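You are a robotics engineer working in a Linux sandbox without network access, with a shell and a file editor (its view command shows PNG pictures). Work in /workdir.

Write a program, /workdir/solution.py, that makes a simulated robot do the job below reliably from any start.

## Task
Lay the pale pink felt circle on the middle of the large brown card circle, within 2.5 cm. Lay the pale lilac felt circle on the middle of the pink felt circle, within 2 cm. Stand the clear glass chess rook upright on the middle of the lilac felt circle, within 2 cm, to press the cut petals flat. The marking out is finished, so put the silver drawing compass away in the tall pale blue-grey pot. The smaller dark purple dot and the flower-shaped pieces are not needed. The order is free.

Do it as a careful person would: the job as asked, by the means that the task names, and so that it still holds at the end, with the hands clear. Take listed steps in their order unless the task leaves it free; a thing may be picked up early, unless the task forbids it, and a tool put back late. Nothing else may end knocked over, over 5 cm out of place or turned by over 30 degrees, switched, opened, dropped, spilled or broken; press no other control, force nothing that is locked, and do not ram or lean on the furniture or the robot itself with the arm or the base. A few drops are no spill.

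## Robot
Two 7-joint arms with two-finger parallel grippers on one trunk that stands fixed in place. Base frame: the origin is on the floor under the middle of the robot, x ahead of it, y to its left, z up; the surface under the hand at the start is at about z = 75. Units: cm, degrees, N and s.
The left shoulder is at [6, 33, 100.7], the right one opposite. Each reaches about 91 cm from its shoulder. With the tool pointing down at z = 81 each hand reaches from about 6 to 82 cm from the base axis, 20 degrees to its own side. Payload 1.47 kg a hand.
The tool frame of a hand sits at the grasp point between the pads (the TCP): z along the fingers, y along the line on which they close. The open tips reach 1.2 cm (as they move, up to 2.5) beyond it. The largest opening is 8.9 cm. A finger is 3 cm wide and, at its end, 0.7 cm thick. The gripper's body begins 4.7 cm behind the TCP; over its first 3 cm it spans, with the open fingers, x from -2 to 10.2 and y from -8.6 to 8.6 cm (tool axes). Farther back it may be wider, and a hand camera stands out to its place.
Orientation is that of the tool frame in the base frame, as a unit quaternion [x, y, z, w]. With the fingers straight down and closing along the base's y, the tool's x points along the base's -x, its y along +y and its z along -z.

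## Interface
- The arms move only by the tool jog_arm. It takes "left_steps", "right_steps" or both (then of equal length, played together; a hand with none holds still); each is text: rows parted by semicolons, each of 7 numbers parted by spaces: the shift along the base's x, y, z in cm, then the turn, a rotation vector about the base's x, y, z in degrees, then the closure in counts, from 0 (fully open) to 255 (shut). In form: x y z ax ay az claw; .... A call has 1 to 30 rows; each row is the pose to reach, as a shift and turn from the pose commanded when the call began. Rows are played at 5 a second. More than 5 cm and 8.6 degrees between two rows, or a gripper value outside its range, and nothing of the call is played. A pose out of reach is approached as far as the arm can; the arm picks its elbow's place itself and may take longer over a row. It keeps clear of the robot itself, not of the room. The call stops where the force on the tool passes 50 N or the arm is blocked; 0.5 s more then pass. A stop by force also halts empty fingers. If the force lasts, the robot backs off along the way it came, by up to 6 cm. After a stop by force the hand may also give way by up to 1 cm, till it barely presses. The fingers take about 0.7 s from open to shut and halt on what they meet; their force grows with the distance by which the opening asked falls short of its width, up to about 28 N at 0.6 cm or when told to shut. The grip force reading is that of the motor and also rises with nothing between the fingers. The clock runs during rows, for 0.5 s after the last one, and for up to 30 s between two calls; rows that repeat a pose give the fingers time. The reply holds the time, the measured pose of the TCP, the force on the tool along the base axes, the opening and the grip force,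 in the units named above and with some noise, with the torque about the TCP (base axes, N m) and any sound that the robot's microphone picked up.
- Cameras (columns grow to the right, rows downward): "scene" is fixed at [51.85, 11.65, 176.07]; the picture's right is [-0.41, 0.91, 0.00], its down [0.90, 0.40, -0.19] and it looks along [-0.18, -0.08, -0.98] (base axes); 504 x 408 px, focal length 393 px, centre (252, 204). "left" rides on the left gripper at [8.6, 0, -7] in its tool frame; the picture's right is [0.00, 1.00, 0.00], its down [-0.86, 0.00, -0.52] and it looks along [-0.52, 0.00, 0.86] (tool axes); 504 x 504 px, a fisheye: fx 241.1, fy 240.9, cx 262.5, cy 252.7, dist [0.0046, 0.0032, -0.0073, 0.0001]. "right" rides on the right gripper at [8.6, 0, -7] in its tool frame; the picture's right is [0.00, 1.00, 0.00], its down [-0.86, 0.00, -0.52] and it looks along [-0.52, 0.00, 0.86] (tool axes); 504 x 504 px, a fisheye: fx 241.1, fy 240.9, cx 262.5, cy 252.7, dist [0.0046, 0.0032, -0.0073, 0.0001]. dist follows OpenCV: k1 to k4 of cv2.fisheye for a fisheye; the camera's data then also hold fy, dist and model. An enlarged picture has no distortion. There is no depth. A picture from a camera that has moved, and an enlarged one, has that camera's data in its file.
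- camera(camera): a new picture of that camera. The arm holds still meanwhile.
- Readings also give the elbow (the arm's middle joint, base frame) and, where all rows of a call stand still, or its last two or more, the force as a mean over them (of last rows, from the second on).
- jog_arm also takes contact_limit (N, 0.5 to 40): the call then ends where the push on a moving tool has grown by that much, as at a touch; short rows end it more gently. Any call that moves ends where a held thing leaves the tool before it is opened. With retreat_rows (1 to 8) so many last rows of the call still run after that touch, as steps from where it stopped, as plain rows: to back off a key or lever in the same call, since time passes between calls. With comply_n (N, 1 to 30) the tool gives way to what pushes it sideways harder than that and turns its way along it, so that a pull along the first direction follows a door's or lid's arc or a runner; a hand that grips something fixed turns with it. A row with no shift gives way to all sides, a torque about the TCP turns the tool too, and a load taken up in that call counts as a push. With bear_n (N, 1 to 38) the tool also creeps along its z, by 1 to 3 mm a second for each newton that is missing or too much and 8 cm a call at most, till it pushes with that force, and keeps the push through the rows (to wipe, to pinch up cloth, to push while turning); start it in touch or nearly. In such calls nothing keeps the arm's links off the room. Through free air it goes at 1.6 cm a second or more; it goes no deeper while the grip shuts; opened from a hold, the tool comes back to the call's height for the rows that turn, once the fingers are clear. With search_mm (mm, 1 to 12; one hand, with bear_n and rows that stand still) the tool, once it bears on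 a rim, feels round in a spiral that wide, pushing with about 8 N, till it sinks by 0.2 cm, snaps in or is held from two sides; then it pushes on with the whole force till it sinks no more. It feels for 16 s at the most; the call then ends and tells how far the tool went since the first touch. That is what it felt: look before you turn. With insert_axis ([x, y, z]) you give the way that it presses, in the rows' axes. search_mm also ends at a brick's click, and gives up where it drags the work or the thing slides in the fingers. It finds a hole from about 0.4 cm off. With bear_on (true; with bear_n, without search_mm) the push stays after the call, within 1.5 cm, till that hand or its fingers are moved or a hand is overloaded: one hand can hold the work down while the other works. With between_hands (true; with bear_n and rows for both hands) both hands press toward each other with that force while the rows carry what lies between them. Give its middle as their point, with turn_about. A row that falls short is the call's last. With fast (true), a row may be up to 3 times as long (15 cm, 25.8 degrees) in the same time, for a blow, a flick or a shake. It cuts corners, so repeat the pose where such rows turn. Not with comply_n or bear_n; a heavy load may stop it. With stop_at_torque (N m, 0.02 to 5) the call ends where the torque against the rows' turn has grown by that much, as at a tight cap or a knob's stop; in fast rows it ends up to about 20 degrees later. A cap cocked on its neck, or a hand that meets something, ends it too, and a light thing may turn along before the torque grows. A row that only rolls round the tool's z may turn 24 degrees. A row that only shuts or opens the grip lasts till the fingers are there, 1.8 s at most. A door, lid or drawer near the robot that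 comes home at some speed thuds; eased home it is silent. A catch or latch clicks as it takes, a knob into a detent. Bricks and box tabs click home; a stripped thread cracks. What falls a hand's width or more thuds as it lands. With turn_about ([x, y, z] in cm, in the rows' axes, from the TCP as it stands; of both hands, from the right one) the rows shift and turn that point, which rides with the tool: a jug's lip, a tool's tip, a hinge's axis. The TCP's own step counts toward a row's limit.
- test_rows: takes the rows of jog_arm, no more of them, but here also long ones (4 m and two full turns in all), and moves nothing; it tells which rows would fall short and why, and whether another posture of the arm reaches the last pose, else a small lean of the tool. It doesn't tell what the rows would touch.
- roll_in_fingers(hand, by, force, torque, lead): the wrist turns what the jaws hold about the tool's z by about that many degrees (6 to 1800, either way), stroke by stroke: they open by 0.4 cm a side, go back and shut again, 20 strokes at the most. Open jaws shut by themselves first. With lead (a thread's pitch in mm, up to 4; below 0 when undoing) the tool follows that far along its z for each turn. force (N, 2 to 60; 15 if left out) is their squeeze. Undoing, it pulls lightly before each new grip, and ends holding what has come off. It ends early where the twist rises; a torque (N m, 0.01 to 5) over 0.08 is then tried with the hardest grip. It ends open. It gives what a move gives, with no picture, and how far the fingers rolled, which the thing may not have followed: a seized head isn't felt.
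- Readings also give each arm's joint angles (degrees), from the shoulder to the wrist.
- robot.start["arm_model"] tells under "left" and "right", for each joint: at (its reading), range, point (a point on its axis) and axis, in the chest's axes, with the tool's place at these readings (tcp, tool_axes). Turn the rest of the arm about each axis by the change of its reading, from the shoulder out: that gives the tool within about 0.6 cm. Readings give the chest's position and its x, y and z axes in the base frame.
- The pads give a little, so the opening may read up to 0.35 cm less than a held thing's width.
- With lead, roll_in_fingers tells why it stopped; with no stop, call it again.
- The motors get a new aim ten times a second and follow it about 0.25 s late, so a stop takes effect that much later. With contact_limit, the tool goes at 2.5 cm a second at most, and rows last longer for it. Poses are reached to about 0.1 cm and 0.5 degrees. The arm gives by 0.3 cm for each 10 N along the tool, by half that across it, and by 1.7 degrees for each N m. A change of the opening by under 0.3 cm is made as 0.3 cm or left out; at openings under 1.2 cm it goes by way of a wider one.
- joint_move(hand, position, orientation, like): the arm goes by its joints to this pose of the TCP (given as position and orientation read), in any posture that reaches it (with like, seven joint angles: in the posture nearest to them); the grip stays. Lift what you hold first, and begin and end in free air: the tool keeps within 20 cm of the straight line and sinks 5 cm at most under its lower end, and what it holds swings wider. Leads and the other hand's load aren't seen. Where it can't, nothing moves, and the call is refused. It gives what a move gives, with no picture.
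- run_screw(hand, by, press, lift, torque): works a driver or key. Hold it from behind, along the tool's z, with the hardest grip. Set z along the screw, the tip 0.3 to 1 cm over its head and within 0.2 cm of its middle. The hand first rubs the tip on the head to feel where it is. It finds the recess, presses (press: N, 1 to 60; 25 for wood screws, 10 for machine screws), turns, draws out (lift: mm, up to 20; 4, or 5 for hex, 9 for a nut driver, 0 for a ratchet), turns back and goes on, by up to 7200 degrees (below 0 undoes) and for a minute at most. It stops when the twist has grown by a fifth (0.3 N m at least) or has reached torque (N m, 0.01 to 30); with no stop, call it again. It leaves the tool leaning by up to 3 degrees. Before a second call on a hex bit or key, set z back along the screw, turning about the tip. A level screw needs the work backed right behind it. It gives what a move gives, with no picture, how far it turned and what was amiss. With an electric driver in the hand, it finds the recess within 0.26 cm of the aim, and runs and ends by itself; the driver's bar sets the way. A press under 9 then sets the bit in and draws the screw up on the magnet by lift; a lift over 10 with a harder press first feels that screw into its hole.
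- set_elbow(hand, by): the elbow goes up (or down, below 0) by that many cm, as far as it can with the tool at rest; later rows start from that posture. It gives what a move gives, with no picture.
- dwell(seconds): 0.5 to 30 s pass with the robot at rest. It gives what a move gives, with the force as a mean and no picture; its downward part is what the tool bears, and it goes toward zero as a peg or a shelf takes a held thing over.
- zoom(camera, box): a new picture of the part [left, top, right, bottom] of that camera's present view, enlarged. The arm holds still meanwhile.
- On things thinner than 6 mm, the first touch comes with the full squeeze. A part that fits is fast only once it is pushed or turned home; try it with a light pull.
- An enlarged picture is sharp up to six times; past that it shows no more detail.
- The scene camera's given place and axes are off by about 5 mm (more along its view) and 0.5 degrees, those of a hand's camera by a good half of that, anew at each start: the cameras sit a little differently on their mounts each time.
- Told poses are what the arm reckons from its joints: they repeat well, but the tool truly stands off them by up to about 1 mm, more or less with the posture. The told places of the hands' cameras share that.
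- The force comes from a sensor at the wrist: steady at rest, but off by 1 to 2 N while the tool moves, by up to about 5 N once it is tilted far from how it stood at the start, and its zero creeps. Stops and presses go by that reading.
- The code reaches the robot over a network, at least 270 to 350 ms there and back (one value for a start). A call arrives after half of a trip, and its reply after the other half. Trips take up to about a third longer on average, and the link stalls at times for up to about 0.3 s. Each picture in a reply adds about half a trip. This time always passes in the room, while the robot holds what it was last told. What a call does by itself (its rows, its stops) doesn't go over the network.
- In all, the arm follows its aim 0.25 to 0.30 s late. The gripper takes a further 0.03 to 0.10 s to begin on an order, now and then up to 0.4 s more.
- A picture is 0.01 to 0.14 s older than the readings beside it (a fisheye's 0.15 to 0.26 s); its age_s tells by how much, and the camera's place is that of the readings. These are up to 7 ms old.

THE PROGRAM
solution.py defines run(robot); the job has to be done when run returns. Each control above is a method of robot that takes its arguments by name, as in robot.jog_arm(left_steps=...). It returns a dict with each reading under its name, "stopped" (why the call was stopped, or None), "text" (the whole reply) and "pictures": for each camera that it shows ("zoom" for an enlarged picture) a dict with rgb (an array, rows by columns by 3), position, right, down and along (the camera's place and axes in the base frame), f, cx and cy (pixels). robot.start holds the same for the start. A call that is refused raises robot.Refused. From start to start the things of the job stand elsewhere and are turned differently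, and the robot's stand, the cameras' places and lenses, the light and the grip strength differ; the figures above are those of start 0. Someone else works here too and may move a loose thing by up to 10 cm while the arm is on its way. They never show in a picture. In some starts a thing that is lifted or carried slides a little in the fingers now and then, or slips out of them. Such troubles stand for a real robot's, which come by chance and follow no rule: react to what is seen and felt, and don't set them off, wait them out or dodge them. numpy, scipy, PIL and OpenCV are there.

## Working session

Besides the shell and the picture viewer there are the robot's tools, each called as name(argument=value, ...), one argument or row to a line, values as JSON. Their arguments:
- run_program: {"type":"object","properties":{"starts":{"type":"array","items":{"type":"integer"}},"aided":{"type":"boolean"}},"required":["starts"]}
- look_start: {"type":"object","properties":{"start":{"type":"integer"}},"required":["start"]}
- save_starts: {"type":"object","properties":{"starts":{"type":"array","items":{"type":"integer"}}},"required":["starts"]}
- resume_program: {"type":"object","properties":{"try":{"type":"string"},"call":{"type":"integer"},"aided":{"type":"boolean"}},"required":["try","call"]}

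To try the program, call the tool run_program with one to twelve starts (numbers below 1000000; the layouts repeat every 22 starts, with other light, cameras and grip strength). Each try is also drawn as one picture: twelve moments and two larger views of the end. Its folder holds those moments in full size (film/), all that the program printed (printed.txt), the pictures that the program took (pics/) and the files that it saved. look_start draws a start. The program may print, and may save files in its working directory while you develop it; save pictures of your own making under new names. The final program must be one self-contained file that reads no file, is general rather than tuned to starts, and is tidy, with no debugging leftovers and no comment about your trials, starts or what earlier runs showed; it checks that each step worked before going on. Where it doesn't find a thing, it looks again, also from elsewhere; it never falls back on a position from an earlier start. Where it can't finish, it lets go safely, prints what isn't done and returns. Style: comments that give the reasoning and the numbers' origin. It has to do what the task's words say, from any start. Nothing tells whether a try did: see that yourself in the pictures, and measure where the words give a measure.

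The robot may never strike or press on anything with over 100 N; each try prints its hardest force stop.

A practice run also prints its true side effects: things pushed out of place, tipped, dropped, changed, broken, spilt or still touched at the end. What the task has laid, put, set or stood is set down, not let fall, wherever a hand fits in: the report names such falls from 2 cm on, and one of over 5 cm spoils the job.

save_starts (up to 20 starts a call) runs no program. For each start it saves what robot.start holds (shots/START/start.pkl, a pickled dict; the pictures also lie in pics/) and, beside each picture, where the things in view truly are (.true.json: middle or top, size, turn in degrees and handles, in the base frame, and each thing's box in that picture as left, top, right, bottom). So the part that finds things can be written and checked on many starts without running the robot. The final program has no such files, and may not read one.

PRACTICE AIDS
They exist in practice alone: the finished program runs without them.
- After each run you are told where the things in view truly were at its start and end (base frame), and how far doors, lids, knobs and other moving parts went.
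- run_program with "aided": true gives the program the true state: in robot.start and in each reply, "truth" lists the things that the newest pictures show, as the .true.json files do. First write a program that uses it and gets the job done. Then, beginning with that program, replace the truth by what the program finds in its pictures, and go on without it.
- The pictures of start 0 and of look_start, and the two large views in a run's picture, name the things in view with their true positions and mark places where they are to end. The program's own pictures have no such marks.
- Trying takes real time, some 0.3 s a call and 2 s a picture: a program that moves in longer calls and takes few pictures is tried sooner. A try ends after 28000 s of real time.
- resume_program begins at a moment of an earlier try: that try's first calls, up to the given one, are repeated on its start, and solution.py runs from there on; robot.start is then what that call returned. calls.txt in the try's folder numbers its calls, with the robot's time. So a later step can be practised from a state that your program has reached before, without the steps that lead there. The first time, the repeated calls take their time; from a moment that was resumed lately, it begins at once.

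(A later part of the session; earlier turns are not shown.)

View /workdir/view/m.png

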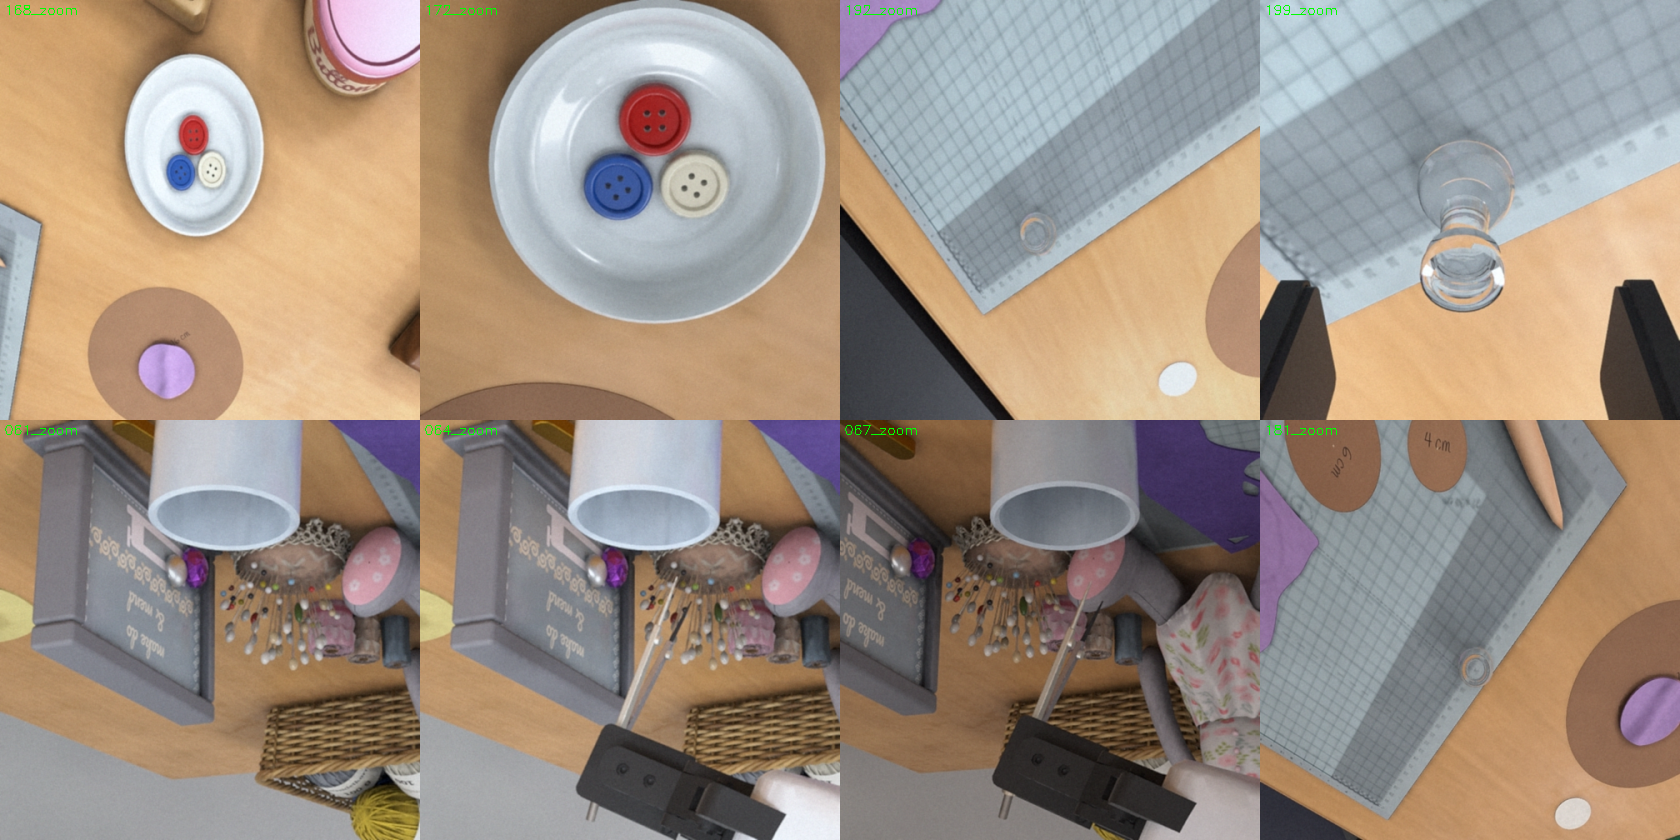

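```bash
cd /workdir; cat dev/main.py
```

```text
"""Stacks two felt circles and a glass rook on a card circle, and puts a compass in its pot.

The left hand stows the compass first, since it may lie on the felt or the card. The right
hand then builds the stack. Both parts run as a loop: look what is still to do, do that one
step, look again. A thing that has slipped or been moved is so simply found and taken anew.
Units are cm, degrees and N, in the base frame.
"""
import itertools
import math

import cv2
import numpy as np
from scipy.signal import fftconvolve
from scipy.spatial.transform import Rotation

# Measured sizes of the things.
TABLE = 75.0
CARD_RADIUS = 8.0
FELT_RADIUS = 3.0
POT_RIM, POT_FLOOR = 84.3, 75.6     # heights of the rim and of the inner floor
POT_OUTER, POT_INNER = 3.4, 2.85    # radii
ROOK_TOP, ROOK_FOOT = 80.0, 75.6    # heights of the rings of the crown and the foot
LEG, HANDLE = 8.9, 2.0              # lengths on the compass, from its pivot
GREY = np.array([-0.28, 0.37])      # red and blue tone of grey things, against the wood

# The hand.
STROKE = 8.9                        # widest opening
FINGERTIP = 2.6                     # reach of the nearly shut fingers beyond the TCP
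CAMERA = np.array([8.6, 0, -7])     # in the tool frame
HELD_PIVOT = np.array([0.5, 0, 2.15])   # the held compass's pivot, in the tool frame

# Heights of the TCP.
SURVEY = 98                         # the camera is 30 cm over the table
HOVER = 91                          # the fingertips clear the pot and the glue gun
CLOSE = 84                          # they just clear the rook, and hide nothing under them

MIDDLE = np.array([46.0, 0.0])      # of the part of the table that the hands reach
# The stack from the bottom, and how far off the middle of the one below each layer may lie:
# what the task allows, less 0.5 cm for the error of the measurement.
LAYERS = ('card', 'pink', 'lilac', 'rook')
LIMITS = {'pink': 2.0, 'lilac': 1.5, 'rook': 1.5}


class Trouble(Exception):
    """A step has not gone as planned."""


# ------------------------------------------------------------------ geometry

def unit(angle):
    return np.array([math.cos(math.radians(angle)), math.sin(math.radians(angle))])


def bearing(vector):
    return math.degrees(math.atan2(vector[1], vector[0]))


def apart(a, b):
    """Distance between two places, seen from above."""
    return math.hypot(a[0] - b[0], a[1] - b[1])


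def attitude(yaw, pitch=0):
    """The tool's orientation. At pitch 0 it points down, with its camera on the side
    opposite to the bearing yaw; a positive pitch swings the fingers to that side."""
    return Rotation.from_euler('ZY', [yaw, pitch], degrees=True) * Rotation.from_quat([0, 1, 0, 0])


def project(camera, points):
    """Pixels (column, row) of points of the base frame."""
    rays = np.asarray(points, float) - camera['position']
    x, y, z = rays @ camera['right'], rays @ camera['down'], rays @ camera['along']
    if camera.get('model') == 'fisheye':
        off_axis = np.hypot(x, y) + 1e-9
        angle = np.arctan2(off_axis, z)
        scale = angle * np.polyval([*camera['dist'][::-1], 1], angle ** 2) / off_axis
    else:
        scale = 1 / np.maximum(z, 1e-3)
    return np.stack([camera['cx'] + camera['f'] * x * scale,
                     camera['cy'] + camera.get('fy', camera['f']) * y * scale], -1)


def held_compass(sag, slide, lengths):
    """Points on the two legs of the held compass, in the tool frame. The legs, 12 degrees
    apart, run along the tool's -x, unless they have sagged toward its z or slid outward."""
    cos, sin = unit(sag)
    lengths = np.asarray(lengths, float)[:, None]
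    middle = HELD_PIVOT + (lengths + slide) * [-cos, 0, sin]
    return np.stack([middle + lengths * [0, side * 0.12, 0] for side in (-1, 1)])


def deepest_fit(sag, slide):
    """Pitch, and the TCP's place beyond the pot's axis and its height, at which the compass
    hangs lowest in the pot while it and the hand keep clear of the wall. Slanted, a corner
    of the fingers dips into the mouth, which leaves the points about 1 cm to drop."""
    legs = held_compass(sag, slide, np.linspace(0, LEG, 19))[0]
    # Lower edge and end of a finger as it stands when it has let go, and the gripper's body.
    edge = [(-1.5, 1.7, z) for z in np.linspace(-4.7, FINGERTIP, 19)]
    end = [(x, 1.7, FINGERTIP) for x in np.linspace(-1.5, 1.5, 9)]
    points = np.vstack([legs, edge, end, [(-2.2, 5, -4.7), (-2.2, 5, -12)]])
    beyond, height = np.meshgrid(np.arange(-6, 4, 0.1), np.arange(83, 97, 0.1))
    fits = []
    for pitch in range(0, 76, 3):
        x, y, z = attitude(180, pitch).apply(points).T
        x, z = x + beyond[..., None], z + height[..., None]
        clear = (z > POT_RIM + 0.2) | (np.hypot(x, y) < POT_INNER - 0.4)
        tip = z[..., len(legs) - 1]
        cost = np.where(clear.all(-1), np.maximum(tip, POT_FLOOR + 0.3), np.inf)
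        # Among equals, the highest pose and the middle of the mouth are the safest.
        cost += 0.2 * abs(tip - POT_FLOOR - 0.3) + 0.03 * abs(x[..., len(legs) // 2])
        best = np.argmin(cost)
        fits.append((cost.flat[best], pitch, beyond.flat[best], height.flat[best]))
    return min(fits)[1:]


# -------------------------------------------------------------------- vision

def blur(image, sigma):
    return cv2.GaussianBlur(image, (0, 0), sigma)


def tones(rgb):
    """Brightness, red against green and blue against green, as logarithms:
    exposure and colour cast then only add a constant to each."""
    red, green, blue = np.moveaxis(np.log(rgb.astype(np.float32) + 10), -1, 0)
    return np.stack([green, red - green, blue - green], -1)


def background(image, width):
    """Tones without whatever is narrower than half that width (pixels)."""
    middle = np.median(image.reshape(-1, 3), 0)
    coarse = np.clip((image - middle) * 80 + 128.5, 0, 255).astype(np.uint8)
    return (cv2.medianBlur(coarse, int(width) | 1) - np.float32(128)) / 80 + middle


def with_wood(picture):
    """Adds the tones of the orange table top, the reference for all other colours."""
    pixels = tones(picture['rgb'][::3, ::3]).reshape(-1, 3)
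    bright, red, blue = pixels.T
    wood = pixels[(bright > 4.2) & (red > 0.12) & (blue < -0.26)]
    usual = np.float32([5.15, 0.26, -0.35])
    return dict(picture, wood=np.median(wood, 0) if len(wood) > 200 else usual)


class Plan:
    """A picture redrawn to scale on a level plane. Whatever lies at that
    height has its true shape and size there, from any point of view."""

    def __init__(self, picture, centre, reach, height, per_cm):
        half = int(reach * per_cm)
        steps = np.arange(-half, half + 1) / per_cm
        self.per_cm = per_cm
        self.xy = np.stack(np.meshgrid(centre[0] + steps, centre[1] + steps), -1)
        points = np.dstack([self.xy, np.full(self.xy.shape[:2], height)])
        pixels = project(picture, points).astype(np.float32)
        rgb = cv2.remap(picture['rgb'].astype(np.float32), pixels, None, cv2.INTER_CUBIC,
                        borderMode=cv2.BORDER_REPLICATE)
        self.tones = tones(rgb.clip(0, 255)) - picture['wood']
        rows, columns = picture['rgb'].shape[:2]
        rays = points - picture['position']
        rays /= np.linalg.norm(rays, axis=-1, keepdims=True)
        # Under 24 degrees to the plane, the view is too smeared.
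        self.seen = ((pixels > 1) & (pixels < [columns - 2, rows - 2])).all(-1) & (rays[..., 2] < -0.4)
        if picture.get('model') == 'fisheye':
            # The lens ends 60 degrees off its axis; the gripper's body begins 34 under it.
            ahead = rays @ picture['along']
            self.seen &= (ahead > 0.5) & (rays @ picture['down'] < 0.68 * ahead)

    def offsets(self, reach):
        half = int(reach * self.per_cm) + 2
        y, x = np.mgrid[-half:half + 1, -half:half + 1] / self.per_cm
        return x, y

    def around(self, values, inner, outer, turns=0):
        """Mean of the values over a ring about every point."""
        x, y = self.offsets(outer)
        radius = np.hypot(x, y)
        weight = (np.clip((radius - inner) * self.per_cm + 0.5, 0, 1)
                  * np.clip((outer - radius) * self.per_cm + 0.5, 0, 1))
        kernel = weight / weight.sum() * np.exp(-1j * turns * np.arctan2(y, x))
        return fftconvolve(values * self.seen, kernel, 'same').real

    def edges(self, width=1.4):
        """Direction of the edges finer than that width (pixels), as unit complex numbers of
        the doubled angle. The faint rings of glass so count as much as strong outlines."""
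        smooth = blur(self.tones, 0.6)
        detail = (smooth - blur(smooth, width)) * np.float32([1, 1.5, 1.5])
        slope = cv2.Sobel(detail, -1, 1, 0) + 1j * cv2.Sobel(detail, -1, 0, 1)
        doubled = (slope ** 2).sum(-1)
        energy = blur((abs(slope) ** 2).sum(-1), 1)
        noise = 2 * np.median(energy[self.seen]) + 1e-6 if self.seen.any() else 1
        return (blur(doubled.real, 1) + 1j * blur(doubled.imag, 1)) / (energy + noise)

    def roundness(self, edges, inner, outer):
        """How well edges run round every point: near 1 for a circle, 0 for lines and grids."""
        return self.around(edges, inner, outer, turns=2)

    def peak(self, score, least):
        """Place of the best score, between the pixels; None if it is too low."""
        best = np.unravel_index(np.argmax(score), score.shape)
        LAST[0] = score[best]  #DEV
        if score[best] < least:
            return None
        near = np.linalg.norm(self.xy - self.xy[best], axis=-1) < 0.8
        weight = np.maximum(score - 0.85 * score[best], 0) * near
        return (self.xy * weight[..., None]).sum((0, 1)) / weight.sum()


LAST = [0]  #DEV
def see_card(picture, near, reach):
    """Middle of the brown disc of 16 cm; no other has that size."""
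    plan = Plan(picture, near, reach + CARD_RADIUS + 1, TABLE, 4)
    _, red, blue = np.moveaxis(blur(plan.tones, 1), -1, 0)
    brown = (abs(red) < 0.2) & (abs(blue - 0.12) < 0.15)
    edges = plan.edges(4)
    # From close by, the error in the camera's height changes the size by 3 %.
    score = np.max([plan.roundness(edges, CARD_RADIUS * size - 0.2, CARD_RADIUS * size + 0.2)
                    for size in (0.97, 1, 1.03)], 0)
    return plan.peak(score * (plan.around(brown, 4, 7.5) > 0.5), 0.4)


def see_felt(picture, near, reach, lilac):
    """Middle of the pink or the lilac disc of 6 cm.

    Against the wood, (red, blue) is about (0, 0.47) for pink and (-0.06, 0.64) for lilac;
    white has (-0.24, 0.33), purple (0, 1.0), and the flowers have more red. The felt sheets
    have the discs' colours, but go on beyond a disc's rim."""
    plan = Plan(picture, near, reach + 5, TABLE + 0.3, 6)
    bright, red, blue = np.moveaxis(blur(plan.tones, 1), -1, 0)
    pastel = (red + blue > 0.2) & (red < 0.13) & (blue > 0.28) & (blue < 0.82) & (bright > -0.65)
    felt = pastel & ((blue - 0.4 * red > 0.56) == lilac)
    score = plan.around(felt, -1, FELT_RADIUS) - 2 * plan.around(felt, FELT_RADIUS + 0.4, 4.2)
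    return plan.peak(score, 0.5)


def see_pot(picture, near, reach):
    """Middle of the pot's mouth: a pale grey ring round a dark floor."""
    plan = Plan(picture, near, reach + POT_OUTER + 1, POT_RIM, 7)
    bright = plan.tones[..., 0]
    grey = np.linalg.norm(plan.tones[..., 1:] - GREY, axis=-1) < 0.22
    rim = plan.around(grey & (bright > -0.5), POT_INNER + 0.1, POT_OUTER - 0.1)
    floor = plan.around(grey & (bright < -0.55), -1, POT_INNER - 0.2)
    ring = plan.roundness(plan.edges(), POT_INNER - 0.1, POT_OUTER + 0.1)
    return plan.peak(ring * rim * np.clip(floor / 0.2, 0, 1), 0.4)


def pot_is_filled(picture, pot):
    """Whether bright legs cross the dark floor of the pot, seen from straight above."""
    plan = Plan(picture, pot, POT_INNER, POT_FLOOR, 15)
    floor = blur(plan.tones[..., 0], 1)[np.linalg.norm(plan.xy - pot, axis=-1) < POT_INNER - 0.4]
    LAST[0] = np.mean(floor > np.median(floor) + 0.3)  #DEV
    return np.mean(floor > np.median(floor) + 0.3) > 0.025


def see_rook(picture, near, reach):
    """Axis of the upright rook. Of the glass only thin rings show: those of the crown and,
    4.4 cm under them, that of the foot. The rook scores about 2, all else under 1."""
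    crown = Plan(picture, near, reach + 2, ROOK_TOP, 22)
    foot = Plan(picture, near, reach + 2, ROOK_FOOT, 22)
    score = 2 * crown.roundness(crown.edges(), 0.68, 1.1) + foot.roundness(foot.edges(), 1.38, 1.54)
    return crown.peak(score, 1.25)


def silver_bars(plan):
    """How much each point looks like a thin silver bar, from 0 to 1: greyer than
    the ground about it or, where the ground is grey too, lighter or darker."""
    own = blur(plan.tones, 0.06 * plan.per_cm)
    ground = background(own, 2.5 * plan.per_cm)
    colour, ground_colour = (np.linalg.norm(t[..., 1:] - GREY, axis=-1) for t in (own, ground))
    greyer = (ground_colour - colour) / np.maximum(ground_colour, 0.25) / 0.7
    contrast = abs(own - ground)[..., 0] / 0.2 * (ground_colour + colour < 0.3)
    return (np.clip(np.maximum(greyer, contrast), 0, 1) * plan.seen).astype(np.float32)


def compass_kernel(plan, heading, spread):
    """Takes the mean over the compass's outline, less the mean over a margin round it."""
    x, y = plan.offsets(LEG + 1)
    outside = np.hypot(x, y) - 0.6      # the hub
    for angle, length, width in ((heading, HANDLE, 0.22),
                                 (heading + 180 - spread / 2, LEG, 0.33),
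                                 (heading + 180 + spread / 2, LEG, 0.33)):
        cos, sin = unit(angle)
        ahead = np.clip(x * cos + y * sin, 0, length)
        taper = 1 - 0.8 * (ahead / LEG) ** 2
        outside = np.minimum(outside, np.hypot(x - ahead * cos, y - ahead * sin) - width * taper)
    inside = np.clip(0.5 - outside * plan.per_cm, 0, 1)
    margin = (outside > 0.15) & (outside < 0.8)
    return (inside / inside.sum() - margin / margin.sum()).astype(np.float32)


def see_compass(picture, near, reach):
    """The lying compass: x and y of its pivot, and the bearing of its head. Its legs lie
    48 degrees apart, and 12 once the fingers have pressed them together."""
    headings, spreads = np.arange(0, 360, 5), (12, 24, 36, 48)
    for per_cm in (4, 10):      # coarsely, then finely about the best fit
        plan = Plan(picture, near, reach + LEG + 1.5, TABLE + 0.5, per_cm)
        bars = silver_bars(plan)
        fits = []
        for heading, spread in itertools.product(headings, spreads):
            score = cv2.matchTemplate(bars, compass_kernel(plan, heading, spread), cv2.TM_CCORR)
            _, top, _, corner = cv2.minMaxLoc(score)
            fits.append((top, heading, spread, *np.add(corner, (len(bars) - len(score)) // 2)))
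        top, heading, spread, column, row = max(fits)
        near, reach = plan.xy[row, column], 1.5
        headings, spreads = heading + np.arange(-6, 7, 1.5), np.clip(spread + np.arange(-6, 7, 3), 10, 60)
    LAST[0] = top  #DEV
< truncated lines 308-504 >
...  The grid keeps to the middle strip, since tall things stand at both ends, and
        is shifted from search to search, to give other views."""
        last = self.places.get(name)
        if last is not None and apart(last, hand.shoulder) < 76:
            yield last[:2]
        self.searches += 1
        shift = 5 * (self.searches % 3 - 1)
        grid = np.array(list(itertools.product(np.arange(32, 80, 15) + shift, range(-20, 26, 15))))
        yield from sorted((spot for spot in grid if 28 < apart(spot, hand.shoulder) < 76),
                          key=lambda spot: apart(spot, MIDDLE if last is None else last))

    def sightings(self, hand, name):
        """Yields places of the thing for as long as the caller turns them down."""
        (self.right if hand is self.left else self.left).park()
        for spot in self.viewpoints(hand, name):
            for _ in range(2):      # a thing that has just been moved is still close by
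                hand.look_down(spot)
                place = hand.see(name, spot, 11)
                if place is None:
                    break
                self.places[name] = place
                yield place
        raise Trouble(f'the {name} is nowhere to be seen')

    def find(self, hand, name):
        """Place of a thing; the camera ends straight over it."""
        for place in self.sightings(hand, name):
            if apart(hand.position + hand.turn.apply(CAMERA), place) > 1:
                hand.look_down(place)
                place = hand.see(name, place, 3)
            if place is not None:
                self.places[name] = place
                return place

    def approach(self, hand, name, grip, opening):
        """Brings the open fingers close over a thing, and sees that it is still there.
        grip(place) gives the TCP's x and y, the yaw and the pitch for it."""
        for place in self.sightings(hand, name):
            hand.fingers(opening, 1)
            spot, yaw, pitch = grip(place)
            hand.travel(spot, HOVER, yaw, pitch)
            place = hand.see(name, place, 3)
            if place is None:
                continue
            spot, yaw, pitch = grip(place)
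            hand.move([*spot, CLOSE], yaw, pitch, step=2)
            again = hand.see(name, place, 3)
            if again is not None and apart(again, place) < 0.8:
                self.places[name] = place
                self.homes.setdefault(name, place[:2])
                return place

    def calibrate(self, hand):
        """The camera sits about 3 mm off its given place. That error turns with the hand,
        so it is half the difference between two views of one disc from opposite sides."""
        place = self.find(hand, 'pink')
        views = []
        for side in (-90, 90):
            hand.travel(place, HOVER, hand.outward(place) + side)
            views.append(hand.see('pink', place, 3))
        if views[0] is None or views[1] is None or apart(*views) > 2.5:
            raise Trouble('the pink circle has moved between two views')
        hand.camera_error += hand.turn.inv().apply([*(views[0] - views[1]) / 2, 0])

    # Holding things

    def check_hold(self):
        """Shut on nothing, the fingers read 0; on the felt 0.25, the compass 1.2, the rook 2."""
        hand, name = self.load
        least, most = {'compass': (0.8, 1.7), 'rook': (1.6, 2.5)}.get(name, (0.14, 0.8))
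        if not least < hand.opening < most:
            raise Trouble(f'the fingers stand {hand.opening:.2f} cm apart: no proper hold on the {name}')

    def carry(self, goal, yaw=None, pitch=None, step=2.0):
        hand, name = self.load
        try:
            hand.move(goal, yaw, pitch, step)
        finally:
            self.places[name] = hand.position[:2]       # where to look, should it have fallen
        self.check_hold()

    def let_go(self):
        """After trouble: lays down whatever is still held where it came from, and backs off."""
        load, self.load = self.load, None
        if load and load[0].opening > 0.14:
            hand, name = load
            if hand.pitch > 40:                         # out of the pot first
                hand.lift(SURVEY)
            if apart(hand.position, self.homes[name]) > 1.5:
                hand.lift(hand.position[2] + 2)
                hand.move([*self.homes[name], max(hand.position[2], CLOSE)],
                          hand.allowed(hand.yaw, self.homes[name]), hand.pitch * (name == 'rook'), step=2)
            hand.feel_down(80.6 if name == 'rook' else TABLE + FINGERTIP)
            hand.fingers(hand.opening + 2.5)
            self.places[name] = self.homes[name]
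        for hand in (self.left, self.right):
            hand.lift(HOVER)

    # The compass

    def compass_step(self):
        """What is still to do about the compass, or None."""
        pot = self.find(self.left, 'pot')
        picture = self.left.picture(np.array([*pot, POT_RIM]), 5)
        return None if pot_is_filled(picture, pot) else self.stow_compass

    def take_compass(self):
        """Takes it just under the pivot, with the head toward the camera. The fingers
        press the legs together, so that they go into the pot."""
        hand = self.left

        def grip(place):
            spot = place[:2] - HELD_PIVOT[0] * unit(place[2])
            return spot, hand.allowed(place[2] + 180, spot), 0

        # The open legs are 2.6 cm wide at the fingers' far edge; this leaves 1.1 cm a side.
        self.approach(hand, 'compass', grip, 4.8)
        if hand.feel_down(TABLE + FINGERTIP) > TABLE + FINGERTIP + 1.2:
            raise Trouble('the fingers have met something over the compass')
        # The fingers grow 0.15 cm longer as they shut, and are not to scrape.
        hand.move(hand.position + [0, 0, 0.2])
        hand.fingers(0, 10)
        self.load = hand, 'compass'
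        self.check_hold()
        self.carry(hand.position + [0, 0, 3], step=1)
        self.carry([*hand.position[:2], HOVER - 2])

    def watch_pot(self, pot, aim):
        """Turns the right camera on the space over the pot, from 40 cm to the side."""
        hand = self.right
        camera = np.array([*(pot - 40 * unit(aim + 75)), 104])
        yaw = hand.allowed(aim + 75, camera)
        hand.move(camera - attitude(yaw, -40).apply(CAMERA), yaw, -40)

    def stow_compass(self):
        hand = self.left
        self.take_compass()

        # The pot is placed anew from close by, with the camera nearly over it.
        pot = self.places['pot']
        yaw = hand.outward(pot)
        ahead = -unit(yaw)
        self.carry([*(pot - 10 * ahead), HOVER + 2], yaw, step=3)
        pot = hand.see('pot', pot, 3)
        if pot is None:
            raise Trouble('the pot is no longer where it was')

        # The compass may have turned in the fingers. The other camera tells how it hangs,
        # from a picture without it and one with it.
        self.carry([*(pot - 18 * ahead), HOVER + 2])
        self.watch_pot(pot, yaw - 180)
        view = np.array([*(pot + ahead), POT_RIM + 5.5]), 9
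        before = self.right.picture(*view)
        self.carry([*pot, POT_RIM + 12], pitch=65)
        change = see_change(before, self.right.picture(*view))
        if change([[*(pot + POT_OUTER * unit(angle)), POT_RIM] for angle in range(0, 360, 5)]) > 0.5:
            raise Trouble('the pot has been moved')
        hang = see_held_compass(change, hand.position, hand.turn)
        if hang is None:
            raise Trouble('the compass does not hang from the fingers as it should')

        # The points start over the middle of the mouth, where they have the most room.
        pitch, beyond, height = deepest_fit(*hang)
        points = attitude(yaw, pitch).apply(held_compass(*hang, [LEG]).mean((0, 1)))
        self.carry([*pot, POT_RIM + 1.5] - points, yaw, pitch, step=1)
        goal = np.array([*(pot + beyond * ahead), height])
        if hand.move(goal, step=0.4, touch=2) and hand.position[2] > height + 1.5:
            raise Trouble('the compass has touched something on its way into the pot')
        self.check_hold()
        hand.fingers(2.0, 3)
        self.load = None
        hand.move(hand.position + [0, 0, 3] - hand.turn.apply([0, 0, 6]), step=1)
        self.right.park()
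        hand.move([*(pot - CAMERA[0] * ahead), SURVEY + 2], pitch=0)

    # The stack

    def stack_step(self):
        """What is still to do about the stack, or None."""
        hand = self.right
        card = self.find(hand, 'card')
        seen = {'card': card}
        for name in LAYERS[1:3]:
            seen[name] = hand.see(name, card, 4)
        covered = seen['lilac'] is not None and 'pink' in self.places
        if seen['pink'] is None and covered and apart(self.places['pink'], seen['lilac']) < 4:
            seen['pink'] = self.places['pink']
        seen['rook'] = hand.see('rook', card, 5) if 'rook' in self.homes else None
        self.places.update({name: place for name, place in seen.items() if place is not None})

        for level, (below, name) in enumerate(zip(LAYERS, LAYERS[1:]), 1):
            if seen[name] is not None and apart(seen[name], seen[below]) < LIMITS[name]:
                continue
            for above in LAYERS[:level:-1]:
                if seen[above] is not None and apart(seen[above], card) < 6:
                    return lambda: self.shift(above, None)
            return lambda: self.shift(name, below)
        return None

    def shift(self, name, below):
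        """Puts a layer on the one below it or, without that, back where it came from."""
        if name == 'rook':
            self.take_rook()
            self.set_rook(self.bring_over(below))
        else:
            width = self.take_felt(name)
            self.lay_felt(self.bring_over(below), width)

    def bring_over(self, below):
        """Carries the load until the camera is over its target, and places that anew."""
        hand, name = self.load
        if below is None:
            return self.homes[name]
        target = self.places[below]
        self.carry([*(target - hand.turn.apply(CAMERA)[:2].clip(-9, 9)), hand.position[2]], step=2.5)
        target = hand.see(below, target, 3)
        if target is None:
            raise Trouble(f'the {below} circle is no longer where it was')
        self.places[below] = target
        return target

    def take_felt(self, name):
        """Pinches up a fold in the middle of the circle, and tells from what opening.
        A narrow fold leaves little crease; after a miss it takes more, and bears harder."""
        hand = self.right
        width, force = 2.8 + 0.4 * min(self.pinches, 3), 3 + min(self.pinches, 3)
        # One yaw for both circles lays their creases into each other.
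        yaw = hand.outward(self.places['card'])
        self.approach(hand, name, lambda place: (place, yaw, 0), width)
        if hand.feel_down(TABLE + FINGERTIP) > TABLE + FINGERTIP + 1.8:
            raise Trouble(f'the fingers have met something over the {name} circle')
        hand.fingers(width, 1, bear_n=force)
        hand.fingers(0, bear_n=force)
        self.load = hand, name
        self.pinches += 1
        self.check_hold()
        self.carry(hand.position + [0, 0, 3.5], step=1)
        self.pinches = 0
        return width

    def lay_felt(self, target, width):
        """Spreads the fold again as it was gathered, and pats its crease flat."""
        hand, name = self.load
        self.carry([*target, hand.position[2]])
        hand.feel_down(TABLE + FINGERTIP + 0.2)
        self.check_hold()
        hand.fingers(0, 1, bear_n=3)
        hand.fingers(width, bear_n=3)       # wider, the fingers would drag the card
        self.load = None
        hand.move(hand.position + [0, 0, 3], step=1)
        hand.fingers(0.2, 2)
        hand.feel_down(TABLE + FINGERTIP + 0.2)
        hand.fingers(0.2, 4, bear_n=5)
        hand.lift(CLOSE)
        hand.fingers(6, 1)

    def take_rook(self):
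        """Takes the crown between the pads, which then reach 1 cm under it."""
        hand = self.right

        def grip(place):
            # Upright, the hand reaches 68 cm from the shoulder, and 0.4 cm more for each
            # degree that it leans. The pads lie flat on the crown at any such lean.
            pitch = float(np.clip((apart(place, hand.shoulder) - 68) / 0.4, 0, 35))
            yaw = hand.outward(place)
            if 'pot' in self.places and apart(place, self.places['pot']) < 15 and not pitch:
                yaw = hand.allowed(bearing(self.places['pot'] - place), place)   # camera averted
            return place - attitude(yaw, pitch).apply([0, 0, 1])[:2], yaw, pitch

        self.approach(hand, 'rook', grip, 6)
        if hand.move([*hand.position[:2], ROOK_TOP + 0.6], step=0.5, touch=3):
            raise Trouble('the fingers have met something beside the rook')
        hand.fingers(0, 8)
        self.load = hand, 'rook'
        self.check_hold()
        self.carry(hand.position + [0, 0, 2], step=0.7)

    def set_rook(self, target):
        hand, _ = self.load
        spot = target - hand.turn.apply([0, 0, 1])[:2]
        # Higher for the last stretch: the crease stands up 1 cm, and the rook may hang low.
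        self.carry([*hand.position[:2], CLOSE])
        self.carry([*spot, CLOSE])
        hand.feel_down(ROOK_TOP + 0.7)
        self.check_hold()
        hand.fingers(0, 3, bear_n=4)
        hand.fingers(5.5)
        self.load = None
        hand.lift(HOVER)

    # The whole

    def attempt(self, action):
        """Runs an action, and tells whether it went through."""
        try:
            action()
            return True
        except (Trouble, self.robot.Refused) as trouble:
            print('Trouble:', trouble)
        try:
            self.let_go()
        except (Trouble, self.robot.Refused) as trouble:
            print('Trouble in backing off:', trouble)
        return False

    def see_through(self, next_step, rounds):
        """Looks and acts by turns, and tells whether a look has found nothing left to do."""
        for rounds_left in range(rounds, -1, -1):
            due = []
            if not self.attempt(lambda: due.append(next_step())):
                continue
            if due[0] is None:
                return True
            if rounds_left:
                self.attempt(due[0])
        return False


def run(robot):
    job = Job(robot)
    job.attempt(job.overview)
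    for hand in (job.right, job.left):
        any(job.attempt(lambda: job.calibrate(hand)) for _ in range(2))
    stowed = job.see_through(job.compass_step, 6)
    stacked = job.see_through(job.stack_step, 14)
    job.attempt(job.left.park)
    job.attempt(job.right.park)
    if not stowed:
        print('Not done: the compass is not in the pot.')
    if not stacked:
        print('Not done: the felt circles and the rook do not all lie on the middle of the card.')
    if stowed and stacked:
        print('Done: the stack is built, and the compass is in the pot.')
```

```bash
cd /workdir; cat dev/tail.py dev/build.py dev/common.py dev/mont.py; ls runs dev shots
```

```text
# ---- development logging
import json as _json, builtins as _b, time as _time
_out = open('out.txt', 'w'); _LOG = []; _T = {}; _now = [0]
_N = {'card': 'large card circle', 'pink': 'pink felt circle', 'lilac': 'lilac felt circle', 'pot': 'pencil pot', 'compass': 'drawing compass', 'rook': 'glass chess rook'}
def log(*a): _b.print('%5.0f' % _now[0], *a, file=_out, flush=True)
def print(*a): log('PRINT', *a); _b.print(*[str(x)[:110] for x in a])
class _Proxy:
    def __init__(s, r): s.r = r; s.start = r.start; s.Refused = r.Refused; s.n = 0
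    def __getattr__(s, k):
        def f(**kw):
            r = getattr(s.r, k)(**kw); s.n += 1; _now[0] = r.get('t', 0)
            if k in ('camera', 'zoom'):
                tr = {t['name']: t for t in r.get('truth') or [] if t['name'] in _N.values() or t['name'] == 'compass leg'}
                _T.update(tr)
                _LOG.append({'tag': k, 'n': s.n, 'truth': tr, 'r': {a: v for a, v in r.items() if a.startswith(('left', 'right'))}})
                _json.dump(_LOG, open('log.json', 'w'))
            else:
                h = 'left' if 'left_steps' in kw else 'right'
                note = [l[:150] for l in r['text'].split('\n') if 'out of reach' in l or 'sound' in l.lower() or 'heard' in l.lower()]
                log('   #%d' % s.n, h[0], np.round(r[h + '_position'], 1), 'o', r[h + '_opening'], 'F', r[h + '_wrist_force'], 'J', r[h + '_joint angles'][4:], 'ez', r[h + '_elbow'][2], {a: v for a, v in kw.items() if 'steps' not in a} or '', (r['stopped'] or '')[:160], note or '')
            return r
        return f
def _truth(name):
    t = _T.get(_N[name])
    if not t: return None
    c = np.array(t['centre'][:2])
    return c + 3.5 * unit(t['yaw']) if name == 'compass' else c
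_see = Hand.see
def see(s, name, near, reach):
    p = _see(s, name, near, reach); t = _truth(name)
    _LOG[-1]['tag'] = 'see_' + name; _LOG[-1]['near'] = [float(v) for v in near[:2]]; _LOG[-1]['reach'] = reach; _LOG[-1]['err'] = s.camera_error.tolist()
    log('SEE', name, 'pic', _LOG[-1]['n'], None if p is None else np.round(p, 2), 'score %.2f' % LAST[0], 'err', None if p is None or t is None else np.round(p[:2] - t, 2), 'true', None if t is None else t.round(1))
    return p
Hand.see = see
def _wrap(name):
    g = globals()[name]
    def f(*a):
        r = g(*a); c = _T.get('drawing compass', {})
        if _LOG: _LOG[-1]['tag'] = name
        log('FN', name, r, LAST[0], {k: c.get(k) for k in ('centre', 'tilt', 'foot_top_z')}); return r
    globals()[name] = f
for _n in ('pot_is_filled', 'see_held_compass', 'deepest_fit'): _wrap(_n)
_run = run
def run(robot):
    _run(_Proxy(robot))
    log('END', {k: [_T[v].get(a) for a in ('centre', 'tilt', 'top_z', 'lies_open') if a in _T[v]] for k, v in _N.items() if v in _T})
import sys
s=open('/workdir/dev/main.py').read()
if sys.argv[1]=='dev':
    s+=open('/workdir/dev/tail.py').read()
    for extra in sys.argv[2:]: s+=open(extra).read()
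else:
    s=''.join(l for l in s.splitlines(True) if '#DEV' not in l)
open('/workdir/solution.py','w').write(s)
import json, pickle, numpy as np, cv2
def truth(s):
    d={}
    for c in ('scene','left','right'):
        for t in json.load(open(f'/workdir/shots/{s}/pics/000_{c}.true.json'))['things']:
            d.setdefault(t['name'],dict(t,boxes={}))
            if 'box' in t: d[t['name']]['boxes'][c]=t['box']
    return d
def start(s): return pickle.load(open(f'/workdir/shots/{s}/start.pkl','rb'))
def loadpic(f):
    c=json.load(open(f[:-4]+'.json'))
    c={k:(np.array(v) if isinstance(v,list) else v) for k,v in c.items()}
    c['rgb']=cv2.imread(f)[:,:,::-1].copy()
    return c
import glob
def tagged(run):
    """[(tag, picture path, entry)] of a run that wrote log.json"""
    log=json.load(open(f'/workdir/runs/{run}/log.json'))
    fs=sorted(f for f in glob.glob(f'/workdir/runs/{run}/pics/*.png') if not f.split('/')[-1].startswith('000'))
    return [(e['tag'],f,e) for e,f in zip(log[1:],fs)]
def logged(run):
    """[(entry, picture path)] of a run made with dev/tail.py"""
    log=json.load(open(f'/workdir/runs/{run}/log.json'))
    fs=sorted(f for f in glob.glob(f'/workdir/runs/{run}/pics/*.png') if not f.split('/')[-1].startswith('000'))
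    assert len(fs)==len(log),(len(fs),len(log))
    return list(zip(log,fs))
import sys, cv2, numpy as np
def mont(files, out, cols=3, size=504):
    ims=[]
    for f in files:
        im=cv2.imread(f) if isinstance(f,str) else f
        h,w=im.shape[:2]; k=size/max(h,w)
        im=cv2.resize(im,None,fx=k,fy=k,interpolation=cv2.INTER_AREA if k<1 else cv2.INTER_CUBIC)
        t=np.zeros((size,size,3),np.uint8); t[:im.shape[0],:im.shape[1]]=im[:size,:size]
        if isinstance(f,str): cv2.putText(t,f.split('/')[-1][:-4],(4,14),0,0.45,(0,255,0),1)
        ims.append(t)
    while len(ims)%cols: ims.append(np.zeros((size,size,3),np.uint8))
    cv2.imwrite(out,np.vstack([np.hstack(ims[i:i+cols]) for i in range(0,len(ims),cols)]))
if __name__=='__main__':
    mont(sys.argv[3:],'/workdir/view/m.png',int(sys.argv[1]),int(sys.argv[2]))
dev:
aided1.py
build.py
common.py
lib0.py
main.py
mont.py
moves.py
p0.py
t1.py
t2.py
t3.py
t4.py
t5.py
tail.py
vision.py

runs:
003_start0
004_start0
005_start0
006_start0
007_start0
008_start0
009_start0
010_start20
010_start3
010_start8
011_start1
011_start14
011_start17
011_start7
011_start9
012_start14
012_start2

shots:
0
1
10
11
12
13
14
15
16
17
18
19
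2
20
21
3
4
5
6
7
8
9
```

```bash
cd /workdir; sed -n 305,506p dev/main.py
```

```text
        headings, spreads = heading + np.arange(-6, 7, 1.5), np.clip(spread + np.arange(-6, 7, 3), 10, 60)
    LAST[0] = top  #DEV
    return np.array([*near, heading]) if top > 0.55 else None


def see_change(before, after):
    """A function that tells, from 0 to 1, how much two pictures from one place differ at
    given points. Exposure and shadows change broad areas, and are left out."""
    difference = blur(tones(after['rgb']) - tones(before['rgb']), 1)
    thin = np.linalg.norm(difference - background(difference, 61), axis=-1)
    change = np.clip(thin / 0.2, 0, 1)

    def at(points):
        column, row = np.moveaxis(np.rint(project(after, points)).astype(int), -1, 0)
        return change[row.clip(0, len(change) - 1), column.clip(0, change.shape[1] - 1)].mean()

    return at


def see_held_compass(change, tcp, turn):
    """Sag and slide of the compass in the fingers, from the side; None if it is not there."""
    fits = []
    lengths, past = np.linspace(3, LEG - 0.2, 30), np.linspace(LEG + 0.3, LEG + 1.3, 6)
    for sag, slide in itertools.product(np.arange(-30, 92, 1.5), np.arange(-1.5, 2.6, 0.25)):
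        across = turn.apply([unit(sag)[1], 0, unit(sag)[0]])
        legs, beyond = (tcp + held_compass(sag, slide, part) @ turn.as_matrix().T
                        for part in (lengths, past))
        for shift in np.arange(-0.9, 1, 0.15):       # the camera's own error
            beside = np.stack([legs + (shift + side) * across for side in (-1, 1)])
            on = legs + shift * across
            score = (change(on) - change(beside)
                     + 0.25 * (change(on[:, -6:]) - change(beyond + shift * across)))
            fits.append((score, sag, slide, shift))
    score, sag, slide, shift = max(fits)
    LAST[0] = score, shift  #DEV
    return (sag, slide) if score > 0.4 else None


# How to see each thing, and the height at which a picture of it is enlarged, if it is.
SIGHT = {
    'card': (see_card, None),
    'pink': (lambda *view: see_felt(*view, lilac=False), None),
    'lilac': (lambda *view: see_felt(*view, lilac=True), None),
    'pot': (see_pot, None),
    'rook': (see_rook, 77.5),
    'compass': (see_compass, 75.5),
}


# -------------------------------------------------------------------- motion

class Hand:
    """One arm with its gripper and camera. Its yaw is counted on past a full turn,
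    so that the wrist always rolls the way that its stop allows."""

    def __init__(self, robot, side):
        self.robot, self.side = robot, side
        self.sign = 1 if side == 'left' else -1
        self.shoulder = np.array([6, 33 * self.sign])
        self.claw = 0
        self.yaw = 0
        self.camera_error = np.zeros(3)     # in the tool frame
        self.read(robot.start)

    def read(self, reply):
        self.position = np.array(reply[self.side + '_position'], float)
        self.turn = Rotation.from_quat(reply[self.side + '_orientation'])
        self.opening = reply[self.side + '_opening']
        _, closing, fingers = self.turn.as_matrix().T
        self.yaw += (bearing(closing) - 90 - self.yaw + 180) % 360 - 180
        self.pitch = bearing([-fingers[2], -fingers[:2] @ unit(self.yaw)])

    def outward(self, place):
        """The yaw with the camera on the far side of a place: the middle of the wrist's range."""
        return bearing(place[:2] - self.shoulder) + 180 * self.sign

    def allowed(self, yaw, place):
        """The yaw nearest to this one that the wrist can take at a place. Its stop leaves
        a gap of about 35 degrees, with the camera toward the shoulder."""
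        middle = self.outward(place) - 11 * self.sign
        return middle + np.clip((yaw - middle + 180) % 360 - 180, -162, 162)

    def play(self, rows, **options):
        text = '; '.join(' '.join(f'{value:.3f}' for value in row[:6]) + f' {round(row[6])}'
                         for row in rows)
        reply = self.robot.jog_arm(**{self.side + '_steps': text}, **options)
        self.read(reply)
        return reply['stopped']

    def move(self, goal, yaw=None, pitch=None, step=4.0, touch=None):
        """Goes straight to a pose, by that step a row. With touch (N) it may stop at a
        contact, and tells whether it has; any other stop or shortfall is trouble."""
        start = np.array([*self.position, self.yaw, self.pitch])
        way = np.array([*goal, self.yaw if yaw is None else yaw,
                        self.pitch if pitch is None else pitch]) - start
        # Rows may turn by 8.6 degrees, and a call has 30 at most.
        count = math.ceil(max(np.linalg.norm(way[:3]) / step, np.linalg.norm(way[3:]) / 7.5, 1))
        poses = start + np.outer(np.arange(1, count + 1) / count, way)
        for first in range(0, count, 22):
            rows = [[*(pose[:3] - self.position),
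                     *(attitude(*pose[3:]) * self.turn.inv()).as_rotvec(degrees=True), self.claw]
                    for pose in poses[first:first + 22]]
            stopped = self.play(rows, **({'contact_limit': touch} if touch else {}))
            if stopped and touch:
                return True
            if stopped:
                raise Trouble(f'the {self.side} hand was stopped: {stopped}')
            if np.linalg.norm(self.position - poses[first:first + 22][-1, :3]) > 1:
                raise Trouble(f'the {self.side} hand cannot reach {np.round(goal)}')
        return False

    def lift(self, height, step=2.0):
        if self.position[2] < height - 0.5:
            self.move([*self.position[:2], height], step=step)

    def travel(self, place, height, yaw, pitch=0):
        """Goes over a place, clear of all that stands on the way."""
        self.lift(HOVER)
        self.move([*place[:2], max(height, HOVER)], yaw, pitch)
        if height < HOVER:
            self.move([*place[:2], height], step=2)

    def park(self):
        """Out of the other arm's way and the scene camera's view."""
        place = np.array([32, 40 * self.sign])
        if apart(self.position, place) > 1:
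            self.lift(SURVEY - 4)
            self.move([*place, 108], self.outward(place), 0)

    def look_down(self, place):
        """Brings the camera straight over a place."""
        yaw = self.outward(place)
        self.travel(place[:2] + CAMERA[0] * unit(yaw), SURVEY, yaw)

    def feel_down(self, expected):
        """Lowers the TCP until it touches, about at the expected height, and tells where.
        The arm stops 0.3 s late, so the last centimetres go at 0.75 cm a second."""
        place = self.position[:2]
        if not (self.move([*place, expected + 1.2], step=0.5, touch=4)
                or self.move([*place, expected - 1.5], step=0.15, touch=2)):
            raise Trouble(f'the {self.side} hand has found nothing to touch')
        return self.position[2]

    def fingers(self, opening, rows=6, **options):
        """Brings the fingers to an opening, evenly over that many rows."""
        claw = 255 * (1 - opening / STROKE)
        claws = [*np.linspace(self.claw, claw, rows + 1)[1:], claw, claw]
        self.claw = claw
        self.play([[0] * 6 + [value] for value in claws], **options)

    def picture(self, centre=None, reach=None):
        """A picture; with a centre, enlarged to that reach about it."""
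        whole = self.robot.camera(camera=self.side)['pictures'][self.side]
        picture = whole = with_wood(whole)
        if centre is not None:
            ends = project(whole, centre + reach * np.array([whole['right'], whole['down']])
                           * [[[-1]], [[1]]]).reshape(-1, 2)
            box = np.clip([*ends.min(0), *ends.max(0)], 0, len(whole['rgb']))
            picture = self.robot.zoom(camera=self.side, box=[int(v) for v in box])['pictures']['zoom']
        return dict(picture, wood=whole['wood'],
                    position=picture['position'] + self.turn.apply(self.camera_error))

    def see(self, name, near, reach):
        """Where a new picture shows a thing, within about that reach of a place; or None."""
        finder, height = SIGHT[name]
        near = np.array(near[:2])
        if height is None:
            return finder(self.picture(), near, reach)
        size = LEG if name == 'compass' else 3
        return finder(self.picture(np.array([*near, height]), min(reach + size, 13)), near, reach)


# ----------------------------------------------------------------------- job

class Job:
    def __init__(self, robot):
        self.robot = robot
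        self.left, self.right = Hand(robot, 'left'), Hand(robot, 'right')
        self.places = {}        # where each thing was last seen
        self.homes = {}         # where each was first taken from
        self.load = None        # hand and name of what is being carried
        self.searches = 0
        self.pinches = 0        # failed pinches in a row

    # Finding things

    def overview(self):
        """First guesses from the scene camera, good to 1.5 cm. It does not show the glass."""
        self.left.park()
        self.right.park()
        picture = with_wood(self.robot.camera(camera='scene')['pictures']['scene'])
        for name in ('card', 'pink', 'lilac', 'pot', 'compass'):
            place = SIGHT[name][0](picture, MIDDLE, 28 if name == 'pot' else 23)
            if place is not None:
                self.places[name] = place

    def viewpoints(self, hand, name):
        """Where the thing was last seen, then a grid over the table from there outward.
        The grid keeps to the middle strip, since tall things stand at both ends, and
        is shifted from search to search, to give other views."""
        last = self.places.get(name)
        if last is not None and apart(last, hand.shoulder) < 76:
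```

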